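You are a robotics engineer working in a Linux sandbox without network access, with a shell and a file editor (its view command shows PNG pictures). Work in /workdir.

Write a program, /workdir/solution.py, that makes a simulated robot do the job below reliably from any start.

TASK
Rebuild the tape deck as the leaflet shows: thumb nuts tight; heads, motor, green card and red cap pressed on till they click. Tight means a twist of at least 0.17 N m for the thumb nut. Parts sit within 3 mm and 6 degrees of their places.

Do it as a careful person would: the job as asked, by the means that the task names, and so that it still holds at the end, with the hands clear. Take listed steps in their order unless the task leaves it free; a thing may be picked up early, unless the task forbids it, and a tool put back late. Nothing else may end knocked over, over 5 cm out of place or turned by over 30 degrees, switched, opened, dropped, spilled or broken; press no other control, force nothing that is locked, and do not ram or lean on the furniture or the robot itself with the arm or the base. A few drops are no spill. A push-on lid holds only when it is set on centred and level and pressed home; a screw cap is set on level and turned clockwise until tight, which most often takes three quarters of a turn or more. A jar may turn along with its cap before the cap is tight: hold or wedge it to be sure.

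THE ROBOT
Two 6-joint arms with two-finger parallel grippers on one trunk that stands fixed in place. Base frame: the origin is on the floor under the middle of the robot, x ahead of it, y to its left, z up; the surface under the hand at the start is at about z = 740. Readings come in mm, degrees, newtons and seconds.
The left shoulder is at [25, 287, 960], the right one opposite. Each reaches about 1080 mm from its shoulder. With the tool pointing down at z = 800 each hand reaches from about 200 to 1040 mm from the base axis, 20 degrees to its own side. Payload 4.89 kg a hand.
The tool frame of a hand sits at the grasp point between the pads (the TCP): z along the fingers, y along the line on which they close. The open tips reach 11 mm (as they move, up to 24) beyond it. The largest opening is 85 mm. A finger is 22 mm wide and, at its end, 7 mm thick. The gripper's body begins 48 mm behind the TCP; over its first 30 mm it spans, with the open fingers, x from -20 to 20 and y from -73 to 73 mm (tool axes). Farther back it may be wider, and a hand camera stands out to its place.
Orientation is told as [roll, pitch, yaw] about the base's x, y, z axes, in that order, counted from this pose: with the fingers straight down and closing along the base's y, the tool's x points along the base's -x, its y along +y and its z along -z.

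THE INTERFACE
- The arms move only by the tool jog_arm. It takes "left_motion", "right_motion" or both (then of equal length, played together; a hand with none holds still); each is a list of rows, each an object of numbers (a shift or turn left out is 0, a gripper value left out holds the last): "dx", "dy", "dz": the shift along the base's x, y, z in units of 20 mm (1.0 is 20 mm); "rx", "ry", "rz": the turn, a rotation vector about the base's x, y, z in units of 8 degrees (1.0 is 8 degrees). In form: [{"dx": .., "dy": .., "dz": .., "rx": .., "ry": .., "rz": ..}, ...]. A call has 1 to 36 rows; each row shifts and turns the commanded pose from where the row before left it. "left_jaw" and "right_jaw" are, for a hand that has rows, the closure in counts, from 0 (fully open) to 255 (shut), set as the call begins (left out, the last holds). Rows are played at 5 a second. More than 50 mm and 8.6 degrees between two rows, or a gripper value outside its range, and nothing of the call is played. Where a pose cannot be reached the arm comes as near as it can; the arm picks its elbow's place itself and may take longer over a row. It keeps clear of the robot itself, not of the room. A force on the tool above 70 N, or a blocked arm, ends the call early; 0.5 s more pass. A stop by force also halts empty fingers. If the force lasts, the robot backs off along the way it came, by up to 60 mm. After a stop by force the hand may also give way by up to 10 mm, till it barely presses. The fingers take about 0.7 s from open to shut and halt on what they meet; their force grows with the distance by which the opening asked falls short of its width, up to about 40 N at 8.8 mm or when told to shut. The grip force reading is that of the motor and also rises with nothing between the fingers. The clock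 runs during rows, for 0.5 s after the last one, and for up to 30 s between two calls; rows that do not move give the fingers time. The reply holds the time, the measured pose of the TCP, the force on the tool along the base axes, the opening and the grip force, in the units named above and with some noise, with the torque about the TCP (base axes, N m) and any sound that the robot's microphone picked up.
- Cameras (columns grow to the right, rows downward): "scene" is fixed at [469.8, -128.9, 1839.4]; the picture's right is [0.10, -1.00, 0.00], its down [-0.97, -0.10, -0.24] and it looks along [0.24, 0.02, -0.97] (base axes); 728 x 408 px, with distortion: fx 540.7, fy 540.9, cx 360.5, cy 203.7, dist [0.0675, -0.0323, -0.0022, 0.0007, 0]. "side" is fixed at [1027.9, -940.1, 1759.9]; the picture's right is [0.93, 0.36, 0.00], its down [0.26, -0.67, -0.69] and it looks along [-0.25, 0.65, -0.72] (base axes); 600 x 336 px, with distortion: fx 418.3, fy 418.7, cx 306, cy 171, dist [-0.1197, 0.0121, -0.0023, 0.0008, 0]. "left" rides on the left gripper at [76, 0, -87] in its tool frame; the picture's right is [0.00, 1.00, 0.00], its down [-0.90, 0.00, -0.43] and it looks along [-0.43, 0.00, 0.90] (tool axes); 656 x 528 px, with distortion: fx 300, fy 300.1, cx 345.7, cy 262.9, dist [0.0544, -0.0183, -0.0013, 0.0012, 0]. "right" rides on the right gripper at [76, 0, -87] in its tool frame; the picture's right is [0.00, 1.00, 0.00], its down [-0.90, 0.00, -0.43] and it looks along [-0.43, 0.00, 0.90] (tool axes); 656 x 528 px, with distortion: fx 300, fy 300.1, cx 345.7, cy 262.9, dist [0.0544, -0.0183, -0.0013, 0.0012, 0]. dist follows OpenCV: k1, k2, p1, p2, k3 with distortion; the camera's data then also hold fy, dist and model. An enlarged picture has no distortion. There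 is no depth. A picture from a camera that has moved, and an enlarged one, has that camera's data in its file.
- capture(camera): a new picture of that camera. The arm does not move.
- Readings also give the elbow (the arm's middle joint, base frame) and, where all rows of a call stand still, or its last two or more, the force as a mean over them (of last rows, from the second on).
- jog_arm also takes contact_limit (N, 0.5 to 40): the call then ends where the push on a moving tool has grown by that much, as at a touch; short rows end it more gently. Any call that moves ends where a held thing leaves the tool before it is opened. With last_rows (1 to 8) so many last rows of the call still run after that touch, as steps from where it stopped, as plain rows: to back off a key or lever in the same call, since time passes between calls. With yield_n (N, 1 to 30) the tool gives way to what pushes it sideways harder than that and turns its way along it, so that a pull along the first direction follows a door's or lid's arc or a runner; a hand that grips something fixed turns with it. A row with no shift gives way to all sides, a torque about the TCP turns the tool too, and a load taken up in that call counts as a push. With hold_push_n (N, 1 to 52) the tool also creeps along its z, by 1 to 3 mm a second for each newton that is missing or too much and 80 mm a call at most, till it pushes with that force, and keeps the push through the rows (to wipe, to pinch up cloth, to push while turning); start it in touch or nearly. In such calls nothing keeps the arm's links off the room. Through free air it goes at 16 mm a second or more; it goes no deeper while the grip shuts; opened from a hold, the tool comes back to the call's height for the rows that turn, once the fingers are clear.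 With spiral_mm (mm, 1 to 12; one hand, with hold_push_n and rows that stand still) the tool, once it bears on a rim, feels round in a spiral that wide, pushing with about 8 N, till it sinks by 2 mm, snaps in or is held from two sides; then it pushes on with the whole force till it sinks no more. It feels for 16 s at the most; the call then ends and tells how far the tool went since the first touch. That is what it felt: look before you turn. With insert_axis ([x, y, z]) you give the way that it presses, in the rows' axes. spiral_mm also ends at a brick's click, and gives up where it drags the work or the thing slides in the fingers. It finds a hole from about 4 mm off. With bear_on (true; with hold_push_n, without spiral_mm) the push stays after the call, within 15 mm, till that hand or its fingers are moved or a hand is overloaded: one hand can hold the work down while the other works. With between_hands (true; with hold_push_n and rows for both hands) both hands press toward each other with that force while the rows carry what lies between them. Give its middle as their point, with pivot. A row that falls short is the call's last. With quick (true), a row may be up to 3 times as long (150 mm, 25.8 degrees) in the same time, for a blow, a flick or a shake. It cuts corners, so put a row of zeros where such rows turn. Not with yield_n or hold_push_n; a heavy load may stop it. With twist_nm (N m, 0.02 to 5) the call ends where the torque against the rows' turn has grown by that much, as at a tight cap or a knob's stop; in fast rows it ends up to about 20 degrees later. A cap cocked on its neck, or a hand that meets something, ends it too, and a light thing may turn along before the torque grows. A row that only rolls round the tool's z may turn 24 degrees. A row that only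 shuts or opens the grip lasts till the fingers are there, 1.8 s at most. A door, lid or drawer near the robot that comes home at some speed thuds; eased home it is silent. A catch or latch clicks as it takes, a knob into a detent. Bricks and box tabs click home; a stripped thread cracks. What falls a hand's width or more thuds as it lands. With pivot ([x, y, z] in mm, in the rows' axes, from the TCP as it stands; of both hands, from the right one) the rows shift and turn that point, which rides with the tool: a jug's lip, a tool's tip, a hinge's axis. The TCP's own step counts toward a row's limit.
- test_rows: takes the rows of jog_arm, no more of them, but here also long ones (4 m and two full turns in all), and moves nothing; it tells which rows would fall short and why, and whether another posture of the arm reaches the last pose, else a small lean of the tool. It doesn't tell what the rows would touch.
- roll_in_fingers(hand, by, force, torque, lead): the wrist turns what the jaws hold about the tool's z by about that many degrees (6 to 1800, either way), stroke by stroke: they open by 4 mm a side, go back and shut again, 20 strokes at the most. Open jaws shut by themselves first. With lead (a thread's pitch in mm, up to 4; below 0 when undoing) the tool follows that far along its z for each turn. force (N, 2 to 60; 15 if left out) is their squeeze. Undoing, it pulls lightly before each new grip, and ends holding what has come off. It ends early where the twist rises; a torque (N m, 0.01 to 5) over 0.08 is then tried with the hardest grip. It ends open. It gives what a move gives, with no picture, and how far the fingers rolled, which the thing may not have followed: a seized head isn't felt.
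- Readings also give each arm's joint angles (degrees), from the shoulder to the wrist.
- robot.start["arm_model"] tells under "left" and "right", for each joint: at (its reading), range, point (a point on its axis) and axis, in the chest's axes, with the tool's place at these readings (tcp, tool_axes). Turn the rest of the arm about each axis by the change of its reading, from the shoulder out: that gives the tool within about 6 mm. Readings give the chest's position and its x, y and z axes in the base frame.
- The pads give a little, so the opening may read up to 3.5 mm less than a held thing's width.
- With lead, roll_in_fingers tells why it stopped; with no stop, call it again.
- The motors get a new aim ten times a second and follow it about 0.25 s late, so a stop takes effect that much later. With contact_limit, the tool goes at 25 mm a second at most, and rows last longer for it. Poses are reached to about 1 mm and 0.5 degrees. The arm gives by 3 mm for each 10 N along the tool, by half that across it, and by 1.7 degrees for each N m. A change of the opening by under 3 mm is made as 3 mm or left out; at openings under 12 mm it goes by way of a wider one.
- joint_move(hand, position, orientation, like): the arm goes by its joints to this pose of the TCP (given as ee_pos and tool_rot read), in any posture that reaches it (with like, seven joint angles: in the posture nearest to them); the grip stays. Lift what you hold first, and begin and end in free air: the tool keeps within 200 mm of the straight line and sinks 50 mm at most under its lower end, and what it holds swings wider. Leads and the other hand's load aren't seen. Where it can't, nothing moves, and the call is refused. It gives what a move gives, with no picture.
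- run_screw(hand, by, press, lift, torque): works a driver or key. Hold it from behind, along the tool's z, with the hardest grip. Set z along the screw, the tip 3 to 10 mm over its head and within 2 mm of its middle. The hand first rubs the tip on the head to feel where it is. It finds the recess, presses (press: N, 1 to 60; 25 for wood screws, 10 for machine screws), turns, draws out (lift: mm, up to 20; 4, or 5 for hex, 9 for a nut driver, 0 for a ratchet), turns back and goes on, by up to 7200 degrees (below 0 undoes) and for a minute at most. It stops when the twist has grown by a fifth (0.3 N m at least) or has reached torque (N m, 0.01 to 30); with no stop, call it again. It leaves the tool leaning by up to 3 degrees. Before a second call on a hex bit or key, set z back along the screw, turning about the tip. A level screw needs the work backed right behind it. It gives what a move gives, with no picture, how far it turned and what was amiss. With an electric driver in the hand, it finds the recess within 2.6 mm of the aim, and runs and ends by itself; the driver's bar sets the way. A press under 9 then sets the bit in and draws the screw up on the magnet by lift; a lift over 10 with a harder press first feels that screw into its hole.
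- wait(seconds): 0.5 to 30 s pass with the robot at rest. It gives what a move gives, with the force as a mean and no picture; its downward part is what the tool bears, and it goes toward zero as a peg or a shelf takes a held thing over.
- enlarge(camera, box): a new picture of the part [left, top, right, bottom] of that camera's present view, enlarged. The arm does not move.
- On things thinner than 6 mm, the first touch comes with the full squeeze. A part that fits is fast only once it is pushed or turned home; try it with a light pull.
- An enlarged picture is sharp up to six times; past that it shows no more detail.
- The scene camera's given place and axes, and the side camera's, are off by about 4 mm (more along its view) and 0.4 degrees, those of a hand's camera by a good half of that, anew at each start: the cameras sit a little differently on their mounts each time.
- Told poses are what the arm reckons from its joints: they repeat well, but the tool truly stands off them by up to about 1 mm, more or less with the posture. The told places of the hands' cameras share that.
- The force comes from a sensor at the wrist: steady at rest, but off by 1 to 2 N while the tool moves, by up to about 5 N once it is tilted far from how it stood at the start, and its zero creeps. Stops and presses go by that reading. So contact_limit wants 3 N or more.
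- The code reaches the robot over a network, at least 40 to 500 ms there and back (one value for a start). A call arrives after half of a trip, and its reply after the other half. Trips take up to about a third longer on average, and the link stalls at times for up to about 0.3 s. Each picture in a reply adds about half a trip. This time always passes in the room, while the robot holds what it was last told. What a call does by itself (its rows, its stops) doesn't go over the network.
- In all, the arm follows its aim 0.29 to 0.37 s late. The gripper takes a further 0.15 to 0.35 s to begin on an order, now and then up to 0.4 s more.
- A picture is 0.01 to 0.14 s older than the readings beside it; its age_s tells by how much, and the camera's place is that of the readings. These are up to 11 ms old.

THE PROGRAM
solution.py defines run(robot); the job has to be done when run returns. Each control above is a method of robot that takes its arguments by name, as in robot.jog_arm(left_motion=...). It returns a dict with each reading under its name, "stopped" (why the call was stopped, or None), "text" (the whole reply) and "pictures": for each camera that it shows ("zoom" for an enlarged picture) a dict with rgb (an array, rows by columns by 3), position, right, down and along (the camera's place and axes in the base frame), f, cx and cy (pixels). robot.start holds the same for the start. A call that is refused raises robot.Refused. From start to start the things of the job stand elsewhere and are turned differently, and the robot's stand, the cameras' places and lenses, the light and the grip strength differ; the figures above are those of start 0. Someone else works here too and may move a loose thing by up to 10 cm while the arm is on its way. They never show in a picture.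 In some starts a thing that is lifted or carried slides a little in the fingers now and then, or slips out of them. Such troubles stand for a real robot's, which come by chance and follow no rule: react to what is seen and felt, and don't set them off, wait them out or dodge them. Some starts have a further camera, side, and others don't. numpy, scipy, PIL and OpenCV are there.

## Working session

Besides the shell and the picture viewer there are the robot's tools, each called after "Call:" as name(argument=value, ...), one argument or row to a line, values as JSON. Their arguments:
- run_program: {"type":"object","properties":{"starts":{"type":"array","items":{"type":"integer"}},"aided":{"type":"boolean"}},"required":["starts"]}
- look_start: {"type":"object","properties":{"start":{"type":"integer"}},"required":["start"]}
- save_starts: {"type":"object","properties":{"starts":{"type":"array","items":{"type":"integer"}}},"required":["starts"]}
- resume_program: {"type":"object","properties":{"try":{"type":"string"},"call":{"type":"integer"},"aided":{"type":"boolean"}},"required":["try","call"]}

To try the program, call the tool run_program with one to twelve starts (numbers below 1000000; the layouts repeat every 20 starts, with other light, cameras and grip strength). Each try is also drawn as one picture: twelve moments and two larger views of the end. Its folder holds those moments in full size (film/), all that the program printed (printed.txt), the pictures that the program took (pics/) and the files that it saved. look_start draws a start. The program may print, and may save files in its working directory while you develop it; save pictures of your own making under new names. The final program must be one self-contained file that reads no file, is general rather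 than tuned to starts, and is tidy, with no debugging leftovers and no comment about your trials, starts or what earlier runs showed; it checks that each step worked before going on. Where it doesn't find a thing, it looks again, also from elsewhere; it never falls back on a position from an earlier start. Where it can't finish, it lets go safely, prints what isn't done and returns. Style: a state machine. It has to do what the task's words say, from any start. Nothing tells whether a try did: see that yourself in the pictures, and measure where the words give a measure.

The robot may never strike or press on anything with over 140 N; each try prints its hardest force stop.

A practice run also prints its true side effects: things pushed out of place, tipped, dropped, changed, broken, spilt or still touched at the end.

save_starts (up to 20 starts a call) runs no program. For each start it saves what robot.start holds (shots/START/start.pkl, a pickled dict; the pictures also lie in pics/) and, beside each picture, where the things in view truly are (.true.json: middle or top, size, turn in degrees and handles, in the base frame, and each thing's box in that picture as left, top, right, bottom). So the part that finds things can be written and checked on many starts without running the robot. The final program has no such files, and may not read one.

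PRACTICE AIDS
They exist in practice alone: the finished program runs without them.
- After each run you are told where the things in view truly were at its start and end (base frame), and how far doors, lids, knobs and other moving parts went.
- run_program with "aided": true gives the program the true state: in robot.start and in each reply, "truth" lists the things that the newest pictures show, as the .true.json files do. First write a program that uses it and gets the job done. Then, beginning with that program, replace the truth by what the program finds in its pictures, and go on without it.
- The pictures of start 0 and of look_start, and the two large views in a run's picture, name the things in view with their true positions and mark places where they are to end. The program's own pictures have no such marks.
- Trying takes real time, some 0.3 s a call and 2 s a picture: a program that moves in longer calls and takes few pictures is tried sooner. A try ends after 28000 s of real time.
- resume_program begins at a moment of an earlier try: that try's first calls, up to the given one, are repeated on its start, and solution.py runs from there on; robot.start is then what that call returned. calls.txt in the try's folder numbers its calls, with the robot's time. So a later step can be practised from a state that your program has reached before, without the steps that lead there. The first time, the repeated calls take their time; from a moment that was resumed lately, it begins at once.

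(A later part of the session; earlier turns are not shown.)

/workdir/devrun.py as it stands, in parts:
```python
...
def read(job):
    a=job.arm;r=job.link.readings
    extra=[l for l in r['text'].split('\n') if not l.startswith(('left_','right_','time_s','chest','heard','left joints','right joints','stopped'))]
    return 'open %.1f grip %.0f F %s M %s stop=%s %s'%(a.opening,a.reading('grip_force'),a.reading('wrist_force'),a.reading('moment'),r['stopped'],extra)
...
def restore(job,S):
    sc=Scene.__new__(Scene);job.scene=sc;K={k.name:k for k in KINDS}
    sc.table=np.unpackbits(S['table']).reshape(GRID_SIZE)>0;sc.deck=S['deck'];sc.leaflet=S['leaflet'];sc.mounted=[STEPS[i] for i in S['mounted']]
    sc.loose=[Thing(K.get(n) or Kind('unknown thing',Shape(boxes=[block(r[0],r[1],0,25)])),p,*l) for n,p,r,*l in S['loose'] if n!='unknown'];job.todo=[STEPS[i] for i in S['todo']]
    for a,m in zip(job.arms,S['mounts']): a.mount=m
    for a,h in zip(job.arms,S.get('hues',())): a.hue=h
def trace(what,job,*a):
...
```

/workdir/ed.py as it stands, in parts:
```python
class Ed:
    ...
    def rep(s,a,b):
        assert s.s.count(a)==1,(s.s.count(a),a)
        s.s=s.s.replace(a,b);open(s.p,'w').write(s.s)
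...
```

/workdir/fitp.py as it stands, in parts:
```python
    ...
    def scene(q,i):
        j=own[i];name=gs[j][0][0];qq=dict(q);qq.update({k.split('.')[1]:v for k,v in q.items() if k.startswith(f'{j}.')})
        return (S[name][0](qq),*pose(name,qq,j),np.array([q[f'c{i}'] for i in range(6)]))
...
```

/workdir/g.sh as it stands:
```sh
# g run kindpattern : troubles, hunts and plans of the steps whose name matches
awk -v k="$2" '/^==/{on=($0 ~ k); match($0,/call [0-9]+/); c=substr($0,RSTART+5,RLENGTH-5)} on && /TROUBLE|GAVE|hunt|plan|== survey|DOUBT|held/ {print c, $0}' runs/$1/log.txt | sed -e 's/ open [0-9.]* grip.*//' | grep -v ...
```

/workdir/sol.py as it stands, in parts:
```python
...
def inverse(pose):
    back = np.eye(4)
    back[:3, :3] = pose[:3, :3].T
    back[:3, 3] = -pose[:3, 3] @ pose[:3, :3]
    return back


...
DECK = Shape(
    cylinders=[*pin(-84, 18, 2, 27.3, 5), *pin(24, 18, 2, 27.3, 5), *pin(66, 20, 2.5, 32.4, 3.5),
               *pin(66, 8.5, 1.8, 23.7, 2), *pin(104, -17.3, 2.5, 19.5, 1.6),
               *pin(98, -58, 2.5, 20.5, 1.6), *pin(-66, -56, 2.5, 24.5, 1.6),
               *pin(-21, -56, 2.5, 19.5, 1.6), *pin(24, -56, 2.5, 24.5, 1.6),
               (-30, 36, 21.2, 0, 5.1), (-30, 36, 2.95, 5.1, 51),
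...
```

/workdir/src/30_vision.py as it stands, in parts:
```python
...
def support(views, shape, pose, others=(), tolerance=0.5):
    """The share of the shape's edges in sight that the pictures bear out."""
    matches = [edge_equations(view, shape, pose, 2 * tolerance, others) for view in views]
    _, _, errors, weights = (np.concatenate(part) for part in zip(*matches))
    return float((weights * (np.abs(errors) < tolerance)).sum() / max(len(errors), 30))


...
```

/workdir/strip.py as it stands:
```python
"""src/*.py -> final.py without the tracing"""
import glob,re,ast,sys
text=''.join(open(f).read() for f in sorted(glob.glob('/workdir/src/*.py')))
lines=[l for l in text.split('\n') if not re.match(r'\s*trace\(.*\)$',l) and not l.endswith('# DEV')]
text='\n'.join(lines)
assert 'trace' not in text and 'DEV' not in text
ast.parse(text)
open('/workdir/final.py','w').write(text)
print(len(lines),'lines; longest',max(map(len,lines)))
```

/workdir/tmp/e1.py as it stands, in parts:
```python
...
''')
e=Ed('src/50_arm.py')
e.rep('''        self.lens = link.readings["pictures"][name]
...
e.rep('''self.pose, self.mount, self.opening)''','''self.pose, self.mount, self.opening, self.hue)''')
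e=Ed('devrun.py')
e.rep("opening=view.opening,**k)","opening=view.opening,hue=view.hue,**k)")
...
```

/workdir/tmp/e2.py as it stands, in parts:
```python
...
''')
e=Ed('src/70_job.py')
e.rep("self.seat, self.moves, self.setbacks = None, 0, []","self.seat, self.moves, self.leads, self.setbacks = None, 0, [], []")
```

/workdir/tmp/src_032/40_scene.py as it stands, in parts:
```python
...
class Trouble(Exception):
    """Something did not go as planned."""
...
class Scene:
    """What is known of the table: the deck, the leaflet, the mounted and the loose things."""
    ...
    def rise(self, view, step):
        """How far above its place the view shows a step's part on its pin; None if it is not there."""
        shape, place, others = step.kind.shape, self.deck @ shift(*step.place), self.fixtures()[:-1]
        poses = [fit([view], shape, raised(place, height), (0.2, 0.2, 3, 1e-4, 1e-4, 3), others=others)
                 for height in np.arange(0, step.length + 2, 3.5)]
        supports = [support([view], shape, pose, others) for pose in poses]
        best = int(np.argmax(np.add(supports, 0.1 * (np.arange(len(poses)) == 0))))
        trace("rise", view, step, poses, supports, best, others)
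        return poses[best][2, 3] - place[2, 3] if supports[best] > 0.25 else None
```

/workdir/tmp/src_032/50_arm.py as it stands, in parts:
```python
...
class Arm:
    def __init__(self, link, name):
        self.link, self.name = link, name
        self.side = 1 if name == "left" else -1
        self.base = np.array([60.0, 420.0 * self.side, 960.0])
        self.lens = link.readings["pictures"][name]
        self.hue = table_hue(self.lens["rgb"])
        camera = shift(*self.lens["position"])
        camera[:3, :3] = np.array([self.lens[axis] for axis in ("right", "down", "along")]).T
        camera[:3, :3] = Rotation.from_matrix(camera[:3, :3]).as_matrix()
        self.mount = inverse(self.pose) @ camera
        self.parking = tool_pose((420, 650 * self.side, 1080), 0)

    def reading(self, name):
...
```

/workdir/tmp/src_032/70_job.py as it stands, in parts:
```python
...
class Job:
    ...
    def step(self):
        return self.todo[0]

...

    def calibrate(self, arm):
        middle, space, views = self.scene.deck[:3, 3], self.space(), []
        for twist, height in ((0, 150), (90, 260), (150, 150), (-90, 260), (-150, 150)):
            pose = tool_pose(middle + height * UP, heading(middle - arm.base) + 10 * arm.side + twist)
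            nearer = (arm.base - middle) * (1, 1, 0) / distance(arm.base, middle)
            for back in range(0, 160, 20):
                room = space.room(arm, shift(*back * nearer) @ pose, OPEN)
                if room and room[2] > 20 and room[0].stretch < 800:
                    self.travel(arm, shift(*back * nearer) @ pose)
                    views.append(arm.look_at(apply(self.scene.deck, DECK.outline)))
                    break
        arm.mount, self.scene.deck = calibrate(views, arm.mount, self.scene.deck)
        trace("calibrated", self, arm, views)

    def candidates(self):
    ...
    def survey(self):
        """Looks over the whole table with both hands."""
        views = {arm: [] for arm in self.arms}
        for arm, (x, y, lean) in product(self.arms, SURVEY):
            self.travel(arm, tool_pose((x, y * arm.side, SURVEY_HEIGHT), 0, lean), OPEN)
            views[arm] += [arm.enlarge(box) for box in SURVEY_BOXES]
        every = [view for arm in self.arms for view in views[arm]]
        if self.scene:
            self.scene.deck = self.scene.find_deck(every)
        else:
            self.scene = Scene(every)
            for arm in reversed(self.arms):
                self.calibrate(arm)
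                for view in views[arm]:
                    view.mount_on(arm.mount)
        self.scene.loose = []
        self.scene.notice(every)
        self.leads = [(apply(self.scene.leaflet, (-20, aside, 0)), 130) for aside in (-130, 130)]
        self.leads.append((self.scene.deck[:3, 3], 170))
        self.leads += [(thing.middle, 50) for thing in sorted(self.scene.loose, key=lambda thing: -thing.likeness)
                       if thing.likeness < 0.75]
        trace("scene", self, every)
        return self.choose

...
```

```bash
cd /workdir && for s in 77 78 79 80; do echo "--- $s"; sh g.sh 033_start$s nut 125; done | cut -c1-125
```

```text
--- 77
96   plan right 0.0 w25 (665,173,766 y30 l-0) (754,19,833 y23 l0) mounts
102   TROUBLE DROP at deck [-95.  10.  98.]
108   #32 hunt [685. 139. 747.] [ 0. -0. -1.] 0.84 | [686. 137. 749.] [-0.21  0.49  0.85] 0.41 | [683. 140. 746.] [ 0.32 -0.1
114   plan left 6.1 w25 (681,153,764 y-75 l-50) (668,175,766 y-0 l40) aside
127   #37 hunt [650. 177. 753.] [-1. -0.  0.] 0.85 | [645. 177. 752.] [ 1.  0. -0.] 0.59 | [648. 176. 750.] [-0.69  0.31  0.6
133   plan right 5.7 w25 (631,177,766 y0 l-45) (657,164,765 y-60 l45) aside
146   #42 hunt [649. 175. 747.] [-0.01 -0.01  1.  ] 0.88 | [649. 175. 752.] [ 0.  0. -1.] 0.52 | [648. 174. 748.] [0.34 0.5  
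152   plan right 0.5 w25 (649,175,766 y-44 l0) (754,19,833 y23 l0) mounts
197   #62 hunt [ 527. -191.  747.] [ 0. -0.  1.] 0.88 | [ 527. -191.  752.] [-0.    0.01 -1.  ] 0.52 | [ 526. -191.  748.] [-
203   plan left 1.9 w25 (527,-191,766 y0 l0) (787,113,834 y-7 l0) mounts
203   TROUBLE the fingers missed the thumb nut
212   #66 hunt [ 600. -203.  747.] [ 0.01 -0.    1.  ] 0.96 | [ 601. -203.  752.] [-0.01  0.   -1.  ] 0.57 | [ 602. -203.  74
218   plan left 0.5 w25 (601,-203,766 y-135 l-0) (787,113,834 y-7 l0) mounts
224   TROUBLE DROP at deck [-11.  -3.  98.]
229   #71 hunt [669. -81. 770.] [-0.01 -0.    1.  ] 0.93
237   #74 hunt [669. -81. 771.] [-0. -0.  1.] 0.98 | [669. -81. 776.] [-0.  0. -1.] 0.59 | [668. -82. 772.] [0.33 0.56 0.76] 
243   plan right 1.7 w25 (669,-81,790 y45 l-0) (650,175,766 y30 l-0) aside
256   #79 hunt [650. 174. 747.] [-0.01  0.01  1.  ] 0.97 | [650. 174. 752.] [ 0.  0. -1.] 0.58 | [650. 176. 748.] [-0.01 -0.6
262   plan left 1.1 w25 (650,174,766 y-0 l-0) (787,113,834 y-7 l0) mounts
288   #90 hunt [ 599. -369.  747.] [-0.01 -0.    1.  ] 0.91 | [ 599. -369.  752.] [ 0.  0. -1.] 0.53 | [ 600. -367.  748.] [-
295   plan right 0.5 w25 (599,-369,766 y-90 l-0) (820,-122,834 y8 l0) mounts
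301   TROUBLE DROP at deck [201. -16.  99.]
308   #95 hunt [ 678. -278.  747.] [ 0. -0.  1.] 0.88 | [ 678. -277.  752.] [-0.    0.01 -1.  ] 0.52 | [ 679. -279.  748.] [-
314   plan right 0.5 w25 (678,-278,766 y-105 l-0) (820,-122,834 y8 l0) mounts
--- 78
94   plan right 0.1 w25 (832,-359,766 y15 l-0) (686,-84,833 y15 l0) mounts
100   TROUBLE DROP at deck [39. 72. 98.]
105   #32 hunt [697. -14. 774.] [-0.93 -0.01 -0.36] 0.34 | [700.  -9. 765.] [ 0.95 -0.01 -0.32] 0.34 | [698. -18. 770.] [0.95
113   #35 hunt [ 579. -371.  747.] [ 0.   -0.01  1.  ] 0.99 | [ 579. -371.  752.] [-0.  0. -1.] 0.59 | [ 580. -370.  748.] [-
119   plan right 0.5 w25 (579,-371,766 y-90 l0) (686,-84,833 y15 l0) mounts
170   #55 hunt [618. 364. 747.] [0.01 0.   1.  ] 0.97 | [618. 364. 752.] [-0.  0. -1.] 0.57 | [619. 365. 748.] [-0.52 -0.39  
177   plan left 0.6 w25 (618,364,766 y-105 l0) (731,5,834 y-15 l0) mounts
183   TROUBLE DROP at deck [-210.   54.   98.]
188   #60 hunt [585.  86. 754.] [ 0.34  0.49 -0.8 ] 0.29 | [583.  87. 754.] [ 0.64  0.06 -0.77] 0.29 | [581.  85. 756.] [-0.2
196   #63 hunt [580.  85. 747.] [ 0.  0. -1.] 0.86 | [581.  86. 748.] [0.73 0.29 0.62] 0.42 | [579.  83. 749.] [ 0.04 -0.79  
202   plan right 6.2 w25 (593,85,766 y0 l40) (584,166,765 y30 l-50) aside
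215   #68 hunt [599. 175. 752.] [ 0.88  0.48 -0.01] 0.86 | [602. 174. 753.] [-0.14  0.8  -0.58] 0.41 | [600. 177. 753.] [-0.1
221   plan left 5.7 w25 (616,184,765 y29 l45) (587,175,765 y0 l-45) aside
234   #73 hunt [601. 175. 747.] [-0.01  0.    1.  ] 0.99 | [601. 175. 752.] [-0. -0. -1.] 0.58 | [601. 173. 748.] [-0.03  0.6
240   plan left 0.6 w25 (601,175,766 y-120 l0) (731,5,834 y-15 l0) mounts
265   TROUBLE there is no thumb nut that a hand can take
266 == survey [thumb nut] call 266 t=859 real=1310
297   #84 hunt [ 801. -317.  747.] [ 0.  0. -1.] 0.87 | [ 800. -319.  750.] [0.16 0.52 0.84] 0.42
303   plan right 5.8 w25 (805,-331,765 y-75 l50) (760,-341,766 y-30 l-40) aside
315   #89 hunt [ 773. -354.  752.] [ 0.86 -0.51 -0.  ] 0.84 | [ 777. -357.  752.] [-0.86  0.51  0.  ] 0.59 | [ 775. -354.  74
321   plan right 7.4 w25 (788,-364,765 y-30 l45) (764,-357,765 y30 l-45) aside
333   #94 hunt [ 774. -351.  747.] [ 0.   -0.01  1.  ] 0.98 | [ 774. -351.  752.] [-0.  0. -1.] 0.58 | [ 775. -352.  748.] [-
339   plan right 0.5 w25 (774,-351,766 y-90 l0) (732,-233,834 y0 l-0) mounts
345   TROUBLE DROP at deck [168. 100.  98.]
352   #99 hunt [ 719. -316.  747.] [ 0.01 -0.01 -1.  ] 0.88
358   plan right 5.7 w25 (726,-327,765 y-60 l49) (760,-341,766 y-30 l-40) aside
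370   #104 hunt [ 775. -350.  752.] [ 0.86 -0.51 -0.  ] 0.80 | [ 779. -353.  752.] [-0.86  0.51 -0.  ] 0.55 | [ 777. -350.  7
376   plan right 7.5 w25 (791,-360,765 y-31 l45) (764,-357,765 y30 l-45) aside
382   TROUBLE the thumb nut does not come to lie well
391   #110 hunt [ 775. -351.  747.] [-0.01  0.    1.  ] 0.99 | [ 775. -351.  752.] [-0. -0. -1.] 0.59 | [ 776. -349.  748.] [
397   plan right 0.5 w25 (775,-351,766 y-90 l0) (732,-233,834 y0 l-0) mounts
--- 79
106   plan left 0.1 w25 (674,413,766 y-15 l0) (663,128,833 y-15 l-0) mounts
112   TROUBLE DROP at deck [-207.   43.   97.]
116   #34 hunt [676. 434. 752.] [ 0.09  1.   -0.01] 0.81 | [676. 439. 752.] [-0.08 -1.    0.01] 0.66 | [676. 436. 750.] [-0.0
124   #37 hunt [675. 434. 753.] [0.1  0.99 0.01] 0.82 | [676. 439. 753.] [-0.1  -0.99 -0.01] 0.59 | [675. 436. 751.] [0.31 0.
130   plan left 6.2 w25 (677,453,766 y-96 l-45) (688,425,765 y-0 l45) aside
142   #42 hunt [674. 425. 748.] [-0.   -0.01  1.  ] 0.98 | [674. 425. 753.] [-0.  0. -1.] 0.59 | [675. 424. 748.] [-0.38  0.5
148   plan left 0.5 w25 (674,425,766 y-90 l-0) (663,128,833 y-15 l-0) mounts
193   #62 hunt [ 548. -237.  748.] [-0.01 -0.    1.  ] 0.98 | [ 548. -237.  753.] [-0.    0.01 -1.  ] 0.59 | [ 549. -237.  74
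199   plan left 0.5 w25 (548,-237,766 y-150 l0) (709,218,834 y0 l-0) mounts
205   TROUBLE DROP at deck [ 1. 39. 98.]
210   #67 hunt [627. -26. 770.] [-0. -0. -1.] 0.86 | [627. -26. 765.] [ 0.   -0.01  1.  ] 0.70 | [627. -27. 766.] [-0.22  0.5
218   #70 hunt [627. -26. 771.] [-0. -0. -1.] 0.93 | [627. -26. 766.] [ 0.01 -0.    1.  ] 0.73
224   plan right 6.6 w25 (616,-20,790 y-30 l-40) (600,-81,765 y90 l50) aside
237   #75 hunt [ 603. -101.  752.] [-0. -1.  0.] 0.87 | [ 603. -106.  752.] [ 0.  1. -0.] 0.55 | [ 603. -101.  754.] [-0.31 -
243   plan right 6.3 w25 (603,-119,765 y-90 l45) (589,-107,765 y30 l-45) aside
255   #80 hunt [ 600. -100.  747.] [ 0.01 -0.    1.  ] 0.99 | [ 600. -100.  752.] [-0.  0. -1.] 0.59 | [ 601. -101.  747.] [-
261   plan left 1.7 w25 (600,-100,766 y0 l0) (709,218,834 y0 l-0) mounts
291   #91 hunt [ 706. -285.  747.] [-0. -0.  1.] 0.93 | [ 706. -285.  752.] [-0.  0. -1.] 0.55 | [ 706. -283.  748.] [-0.31 -
298   plan right 0.5 w25 (706,-285,766 y-90 l-0) (710,-19,834 y16 l-0) mounts
304   TROUBLE DROP at deck [271.  78.  97.]
311   #96 hunt [ 705. -235.  747.] [0. 0. 1.] 0.97 | [ 705. -235.  752.] [-0.  0. -1.] 0.58 | [ 705. -233.  747.] [-0.05 -0.5
317   plan right 0.5 w25 (705,-235,766 y-76 l0) (710,-19,834 y16 l-0) mounts
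--- 80
95   plan right 0.0 w25 (776,-239,766 y15 l-0) (785,-94,833 y14 l-0) mounts
101   TROUBLE DROP at deck [-29.  72.  99.]
107   #32 hunt [ 772. -197.  744.] [-0.01 -0.02 -1.  ] 0.57 | [ 773. -196.  749.] [-0.01  0.53 -0.85] 0.36 | [ 773. -199.  74
113   plan right 13.8 w25 (758,-192,766 y166 l40) (764,-244,767 y60 l-50) aside
126   #37 hunt [ 774. -227.  749.] [0.54 0.84 0.01] 0.67 | [ 775. -226.  747.] [0.05 0.64 0.77] 0.51 | [ 776. -223.  749.] [-
132   plan right 1.2 w14 (773,-227,767 y-33 l-0) (775,-225,770 y-30 l0) aside
144   #42 hunt [ 778. -226.  750.] [0.52 0.86 0.  ] 0.71 | [ 780. -226.  747.] [0.03 0.63 0.77] 0.55 | [ 781. -223.  749.] [-
150   plan right 1.1 w14 (778,-226,767 y-31 l-0) (775,-225,770 y-30 l0) aside
162   #47 hunt [ 773. -225.  750.] [0.54 0.84 0.01] 0.66 | [ 775. -224.  747.] [0.04 0.62 0.78] 0.51 | [ 776. -221.  749.] [-
168   plan right 1.1 w14 (773,-225,767 y-33 l0) (775,-225,770 y-30 l0) aside
174   TROUBLE the thumb nut does not come to lie well
181 == survey [thumb nut] call 181 t=376 real=437
213   #52 hunt [ 626. -432.  744.] [-0.01  0.01  1.  ] 0.53 | [ 627. -432.  747.] [0.17 0.46 0.87] 0.39 | [ 626. -433.  747.]
219   plan right 0.5 w25 (625,-432,766 y-90 l-0) (788,-92,833 y14 l-0) mounts
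272   #74 hunt [ 775. -225.  750.] [ 0.55  0.83 -0.  ] 0.60 | [ 776. -224.  747.] [0.05 0.66 0.75] 0.49 | [ 777. -222.  749.]
278   plan right 1.2 w25 (775,-225,766 y-123 l-0) (775,-225,769 y60 l-0) aside
290   #79 hunt [ 772. -221.  750.] [-0.54 -0.84  0.01] 0.55 | [ 772. -223.  748.] [0.04 0.64 0.77] 0.40 | [ 773. -224.  752.]
296   plan right 1.3 w25 (772,-221,767 y-123 l-1) (775,-225,769 y-60 l-0) aside
308   #84 hunt [ 775. -226.  749.] [ 0.48 -0.88 -0.01] 0.64 | [ 778. -230.  749.] [-0.48  0.87  0.03] 0.49 | [ 776. -228.  74
314   plan right 1.1 w25 (775,-226,766 y-61 l1) (775,-225,769 y-60 l-0) aside
326   #89 hunt [ 778. -225.  749.] [ 0.42 -0.91 -0.01] 0.63 | [ 779. -227.  747.] [ 0.48 -0.3   0.83] 0.44 | [ 780. -226.  75
332   plan right 1.1 w25 (778,-225,766 y-65 l0) (775,-225,769 y-60 l-0) aside
338   TROUBLE the thumb nut does not come to lie well
345 == survey [thumb nut] call 345 t=856 real=1073
377   #94 hunt [ 778. -224.  749.] [ 0.49 -0.87 -0.  ] 0.64 | [ 779. -226.  747.] [ 0.52 -0.29  0.81] 0.48 | [ 781. -229.  74
383   plan right 1.1 w25 (778,-224,766 y-61 l0) (775,-225,769 y-60 l-0) aside
389   TROUBLE the thumb nut does not come to lie well
398   #100 hunt [ 777. -225.  750.] [ 0.48 -0.88 -0.  ] 0.63 | [ 778. -227.  747.] [ 0.53 -0.26  0.81] 0.47 | [ 781. -226.  7
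404   plan right 1.1 w25 (777,-225,767 y-61 l0) (775,-225,769 y-60 l-0) aside
410   TROUBLE the thumb nut does not come to lie well
417   #106 hunt [ 775. -226.  753.] [ 0.55 -0.83 -0.04] 0.63 | [ 778. -230.  753.] [-0.56  0.83  0.02] 0.51 | [ 776. -228.  7
425   #109 hunt [ 774. -226.  749.] [ 0.49 -0.87 -0.01] 0.64 | [ 775. -228.  747.] [ 0.52 -0.29  0.81] 0.48 | [ 779. -228.  7
431   plan right 1.1 w25 (774,-226,766 y-61 l0) (775,-225,769 y-60 l-0) aside
437   TROUBLE the thumb nut does not come to lie well
446   #115 hunt [ 777. -225.  749.] [ 0.42 -0.91 -0.01] 0.61 | [ 778. -227.  747.] [ 0.3  -0.45  0.84] 0.41 | [ 782. -227.  7
452   plan right 1.1 w25 (777,-225,766 y-65 l1) (775,-225,769 y-60 l-0) aside
458   TROUBLE the thumb nut does not come to lie well
467   #121 hunt [ 775. -226.  750.] [ 0.49 -0.87 -0.01] 0.64 | [ 777. -230.  750.] [-0.5   0.87  0.02] 0.49 | [ 775. -228.  7
473   plan right 1.1 w25 (775,-226,767 y-61 l0) (775,-225,769 y-60 l-0) aside
479   TROUBLE the thumb nut does not come to lie well
485 GAVE UP thumb nut
486   #126 hunt [ 776. -227.  750.] [ 0.39 -0.91  0.12] 0.63 | [ 777. -228.  748.] [ 0.51 -0.33  0.8 ] 0.46 | [ 780. -228.  7
492   plan right 7.1 w25 (781,-238,766 y113 l-18) (782,-238,761 y-60 l65) aside
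504   #131 hunt [ 775. -226.  744.] [-0.01 -0.    1.  ] 0.51 | [ 775. -229.  747.] [ 0.33 -0.32  0.89] 0.41 | [ 776. -227.  7
510   plan right 0.5 w25 (773,-227,766 y-75 l0) (638,-137,834 y14 l-0) mounts
516   TROUBLE DROP at deck [107.  89.  99.]
523   #136 hunt [ 679. -210.  750.] [ 0.1   0.99 -0.  ] 0.63 | [ 681. -210.  752.] [-0.76 -0.3  -0.58] 0.42 | [ 676. -210.  7
529   plan right 5.4 w14 (679,-210,772 y-6 l-0) (725,-225,774 y120 l-0) aside
541   #141 hunt [ 725. -223.  749.] [-0.91 -0.42  0.03] 0.62 | [ 726. -223.  750.] [-0.82 -0.21  0.53] 0.48 | [ 724. -227.  7
547   plan right 1.4 w14 (726,-223,766 y-65 l0) (725,-225,770 y60 l-0) aside
559   #146 hunt [ 726. -224.  749.] [ 0.81 -0.58  0.04] 0.57 | [ 728. -225.  750.] [-0.53  0.02 -0.85] 0.42 | [ 729. -224.  7
565   plan right 15.1 w25 (741,-234,769 y145 l-53) (741,-234,766 y-30 l35) aside
572   TROUBLE the thumb nut does not come to lie well
579 == survey [thumb nut] call 579 t=1395 real=1641
611   #151 hunt [ 729. -225.  745.] [ 0.01 -0.01  1.  ] 0.59 | [ 728. -227.  747.] [ 0.37 -0.32  0.87] 0.41 | [ 729. -225.  7
617   plan right 1.0 w25 (729,-225,764 y-45 l0) (725,-225,766 y60 l-0) aside
623   TROUBLE the thumb nut does not come to lie well
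632   #157 hunt [ 727. -224.  744.] [-0.03  0.01  1.  ] 0.63 | [ 726. -225.  747.] [ 0.31 -0.36  0.88] 0.42 | [ 725. -223.  7
638   plan right 1.2 w25 (726,-224,763 y-45 l-1) (725,-225,766 y60 l-0) aside
644   TROUBLE the thumb nut does not come to lie well
653   #163 hunt [ 726. -225.  744.] [ 0.01 -0.01  1.  ] 0.52 | [ 727. -224.  747.] [0.06 0.48 0.88] 0.40 | [ 726. -226.  747.
659   plan right 0.5 w25 (725,-224,766 y-75 l0) (638,-136,834 y14 l-0) mounts
```

```bash
cd /workdir && cat ed.py && python - <<'EOF'
from ed import Ed
Ed('src/50_arm.py').rep("""        self.mount = inverse(self.pose) @ camera
""","""        self.mount = inverse(self.pose) @ camera
        self.calibrated = False
""")
e=Ed('src/70_job.py')
e.rep("""    def calibrate(self, arm):
""","""    def calibrate(self, arm):
        \"\"\"Corrects the place of a hand's camera, and with it that of the deck.\"\"\"
""")
e.rep("""        arm.mount, self.scene.deck = calibrate(views, arm.mount, self.scene.deck)
        trace("calibrated", self, arm, views)
""","""        if len(views) < 3:
            raise Trouble(f"the {arm.name} camera does not get round the chassis")
        mount, deck = calibrate(views, arm.mount, self.scene.deck)
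        supports = [support([view], DECK, deck) for view in views]
        if min(supports) < max(0.25, max(supports) / 2):
            raise Trouble(f"the {arm.name} camera's pictures of the chassis do not agree")
        arm.mount, arm.calibrated, self.scene.deck = mount, True, deck
        trace("calibrated", self, arm, views)
""")
e.rep("""            self.scene = Scene(every)
            for arm in reversed(self.arms):
                self.calibrate(arm)
""","""            self.scene = Scene(every)
        for arm in reversed(self.arms):
            if not arm.calibrated:
                self.calibrate(arm)
""")
Ed('src/40_scene.py').rep("""        return poses[best][2, 3] - place[2, 3] if supports[best] > 0.25 else None
""","""        there = supports[best] > (0.45 if step.fastening == "press" else 0.25)
        return poses[best][2, 3] - place[2, 3] if there else None
""")
t=open('devrun.py').read().replace("for a,m in zip(job.arms,S['mounts']): a.mount=m","for a,m in zip(job.arms,S['mounts']): a.mount=m;a.calibrated=True");open('devrun.py','w').write(t)
EOF
sh build.sh; sed -n '/def survey/,/return self.choose/p' src/70_job.py; python strip.py; cp tmp/wrap.py solution.py
```

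```text
class Ed:
    def __init__(s,p): s.p='/workdir/'+p;s.s=open(s.p).read()
    def rep(s,a,b):
        assert s.s.count(a)==1,(s.s.count(a),a)
        s.s=s.s.replace(a,b);open(s.p,'w').write(s.s)
    def between(s,a,b,new):
        assert s.s.count(a)==1,(s.s.count(a),a)
        i=s.s.index(a);j=s.s.index(b,i+1);s.s=s.s[:i]+new+s.s[j:];open(s.p,'w').write(s.s)
    def survey(self):
        """Looks over the whole table with both hands."""
        views = {arm: [] for arm in self.arms}
        for arm, (x, y, lean) in product(self.arms, SURVEY):
            self.travel(arm, tool_pose((x, y * arm.side, SURVEY_HEIGHT), 0, lean), OPEN)
            views[arm] += [arm.enlarge(box) for box in SURVEY_BOXES]
        every = [view for arm in self.arms for view in views[arm]]
        if self.scene:
            self.scene.deck = self.scene.find_deck(every)
        else:
            self.scene = Scene(every)
        for arm in reversed(self.arms):
            if not arm.calibrated:
                self.calibrate(arm)
                for view in views[arm]:
                    view.mount_on(arm.mount)
        self.scene.loose = []
        self.scene.notice(every)
        self.leads = [(apply(self.scene.leaflet, (-20, aside, 0)), 130) for aside in (-130, 130)]
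        self.leads.append((self.scene.deck[:3, 3], 170))
        self.leads += [(thing.middle, 50) for thing in sorted(self.scene.loose, key=lambda thing: -thing.likeness)
                       if thing.likeness < 0.75]
        trace("scene", self, every)
        return self.choose
1859 lines; longest 121
```

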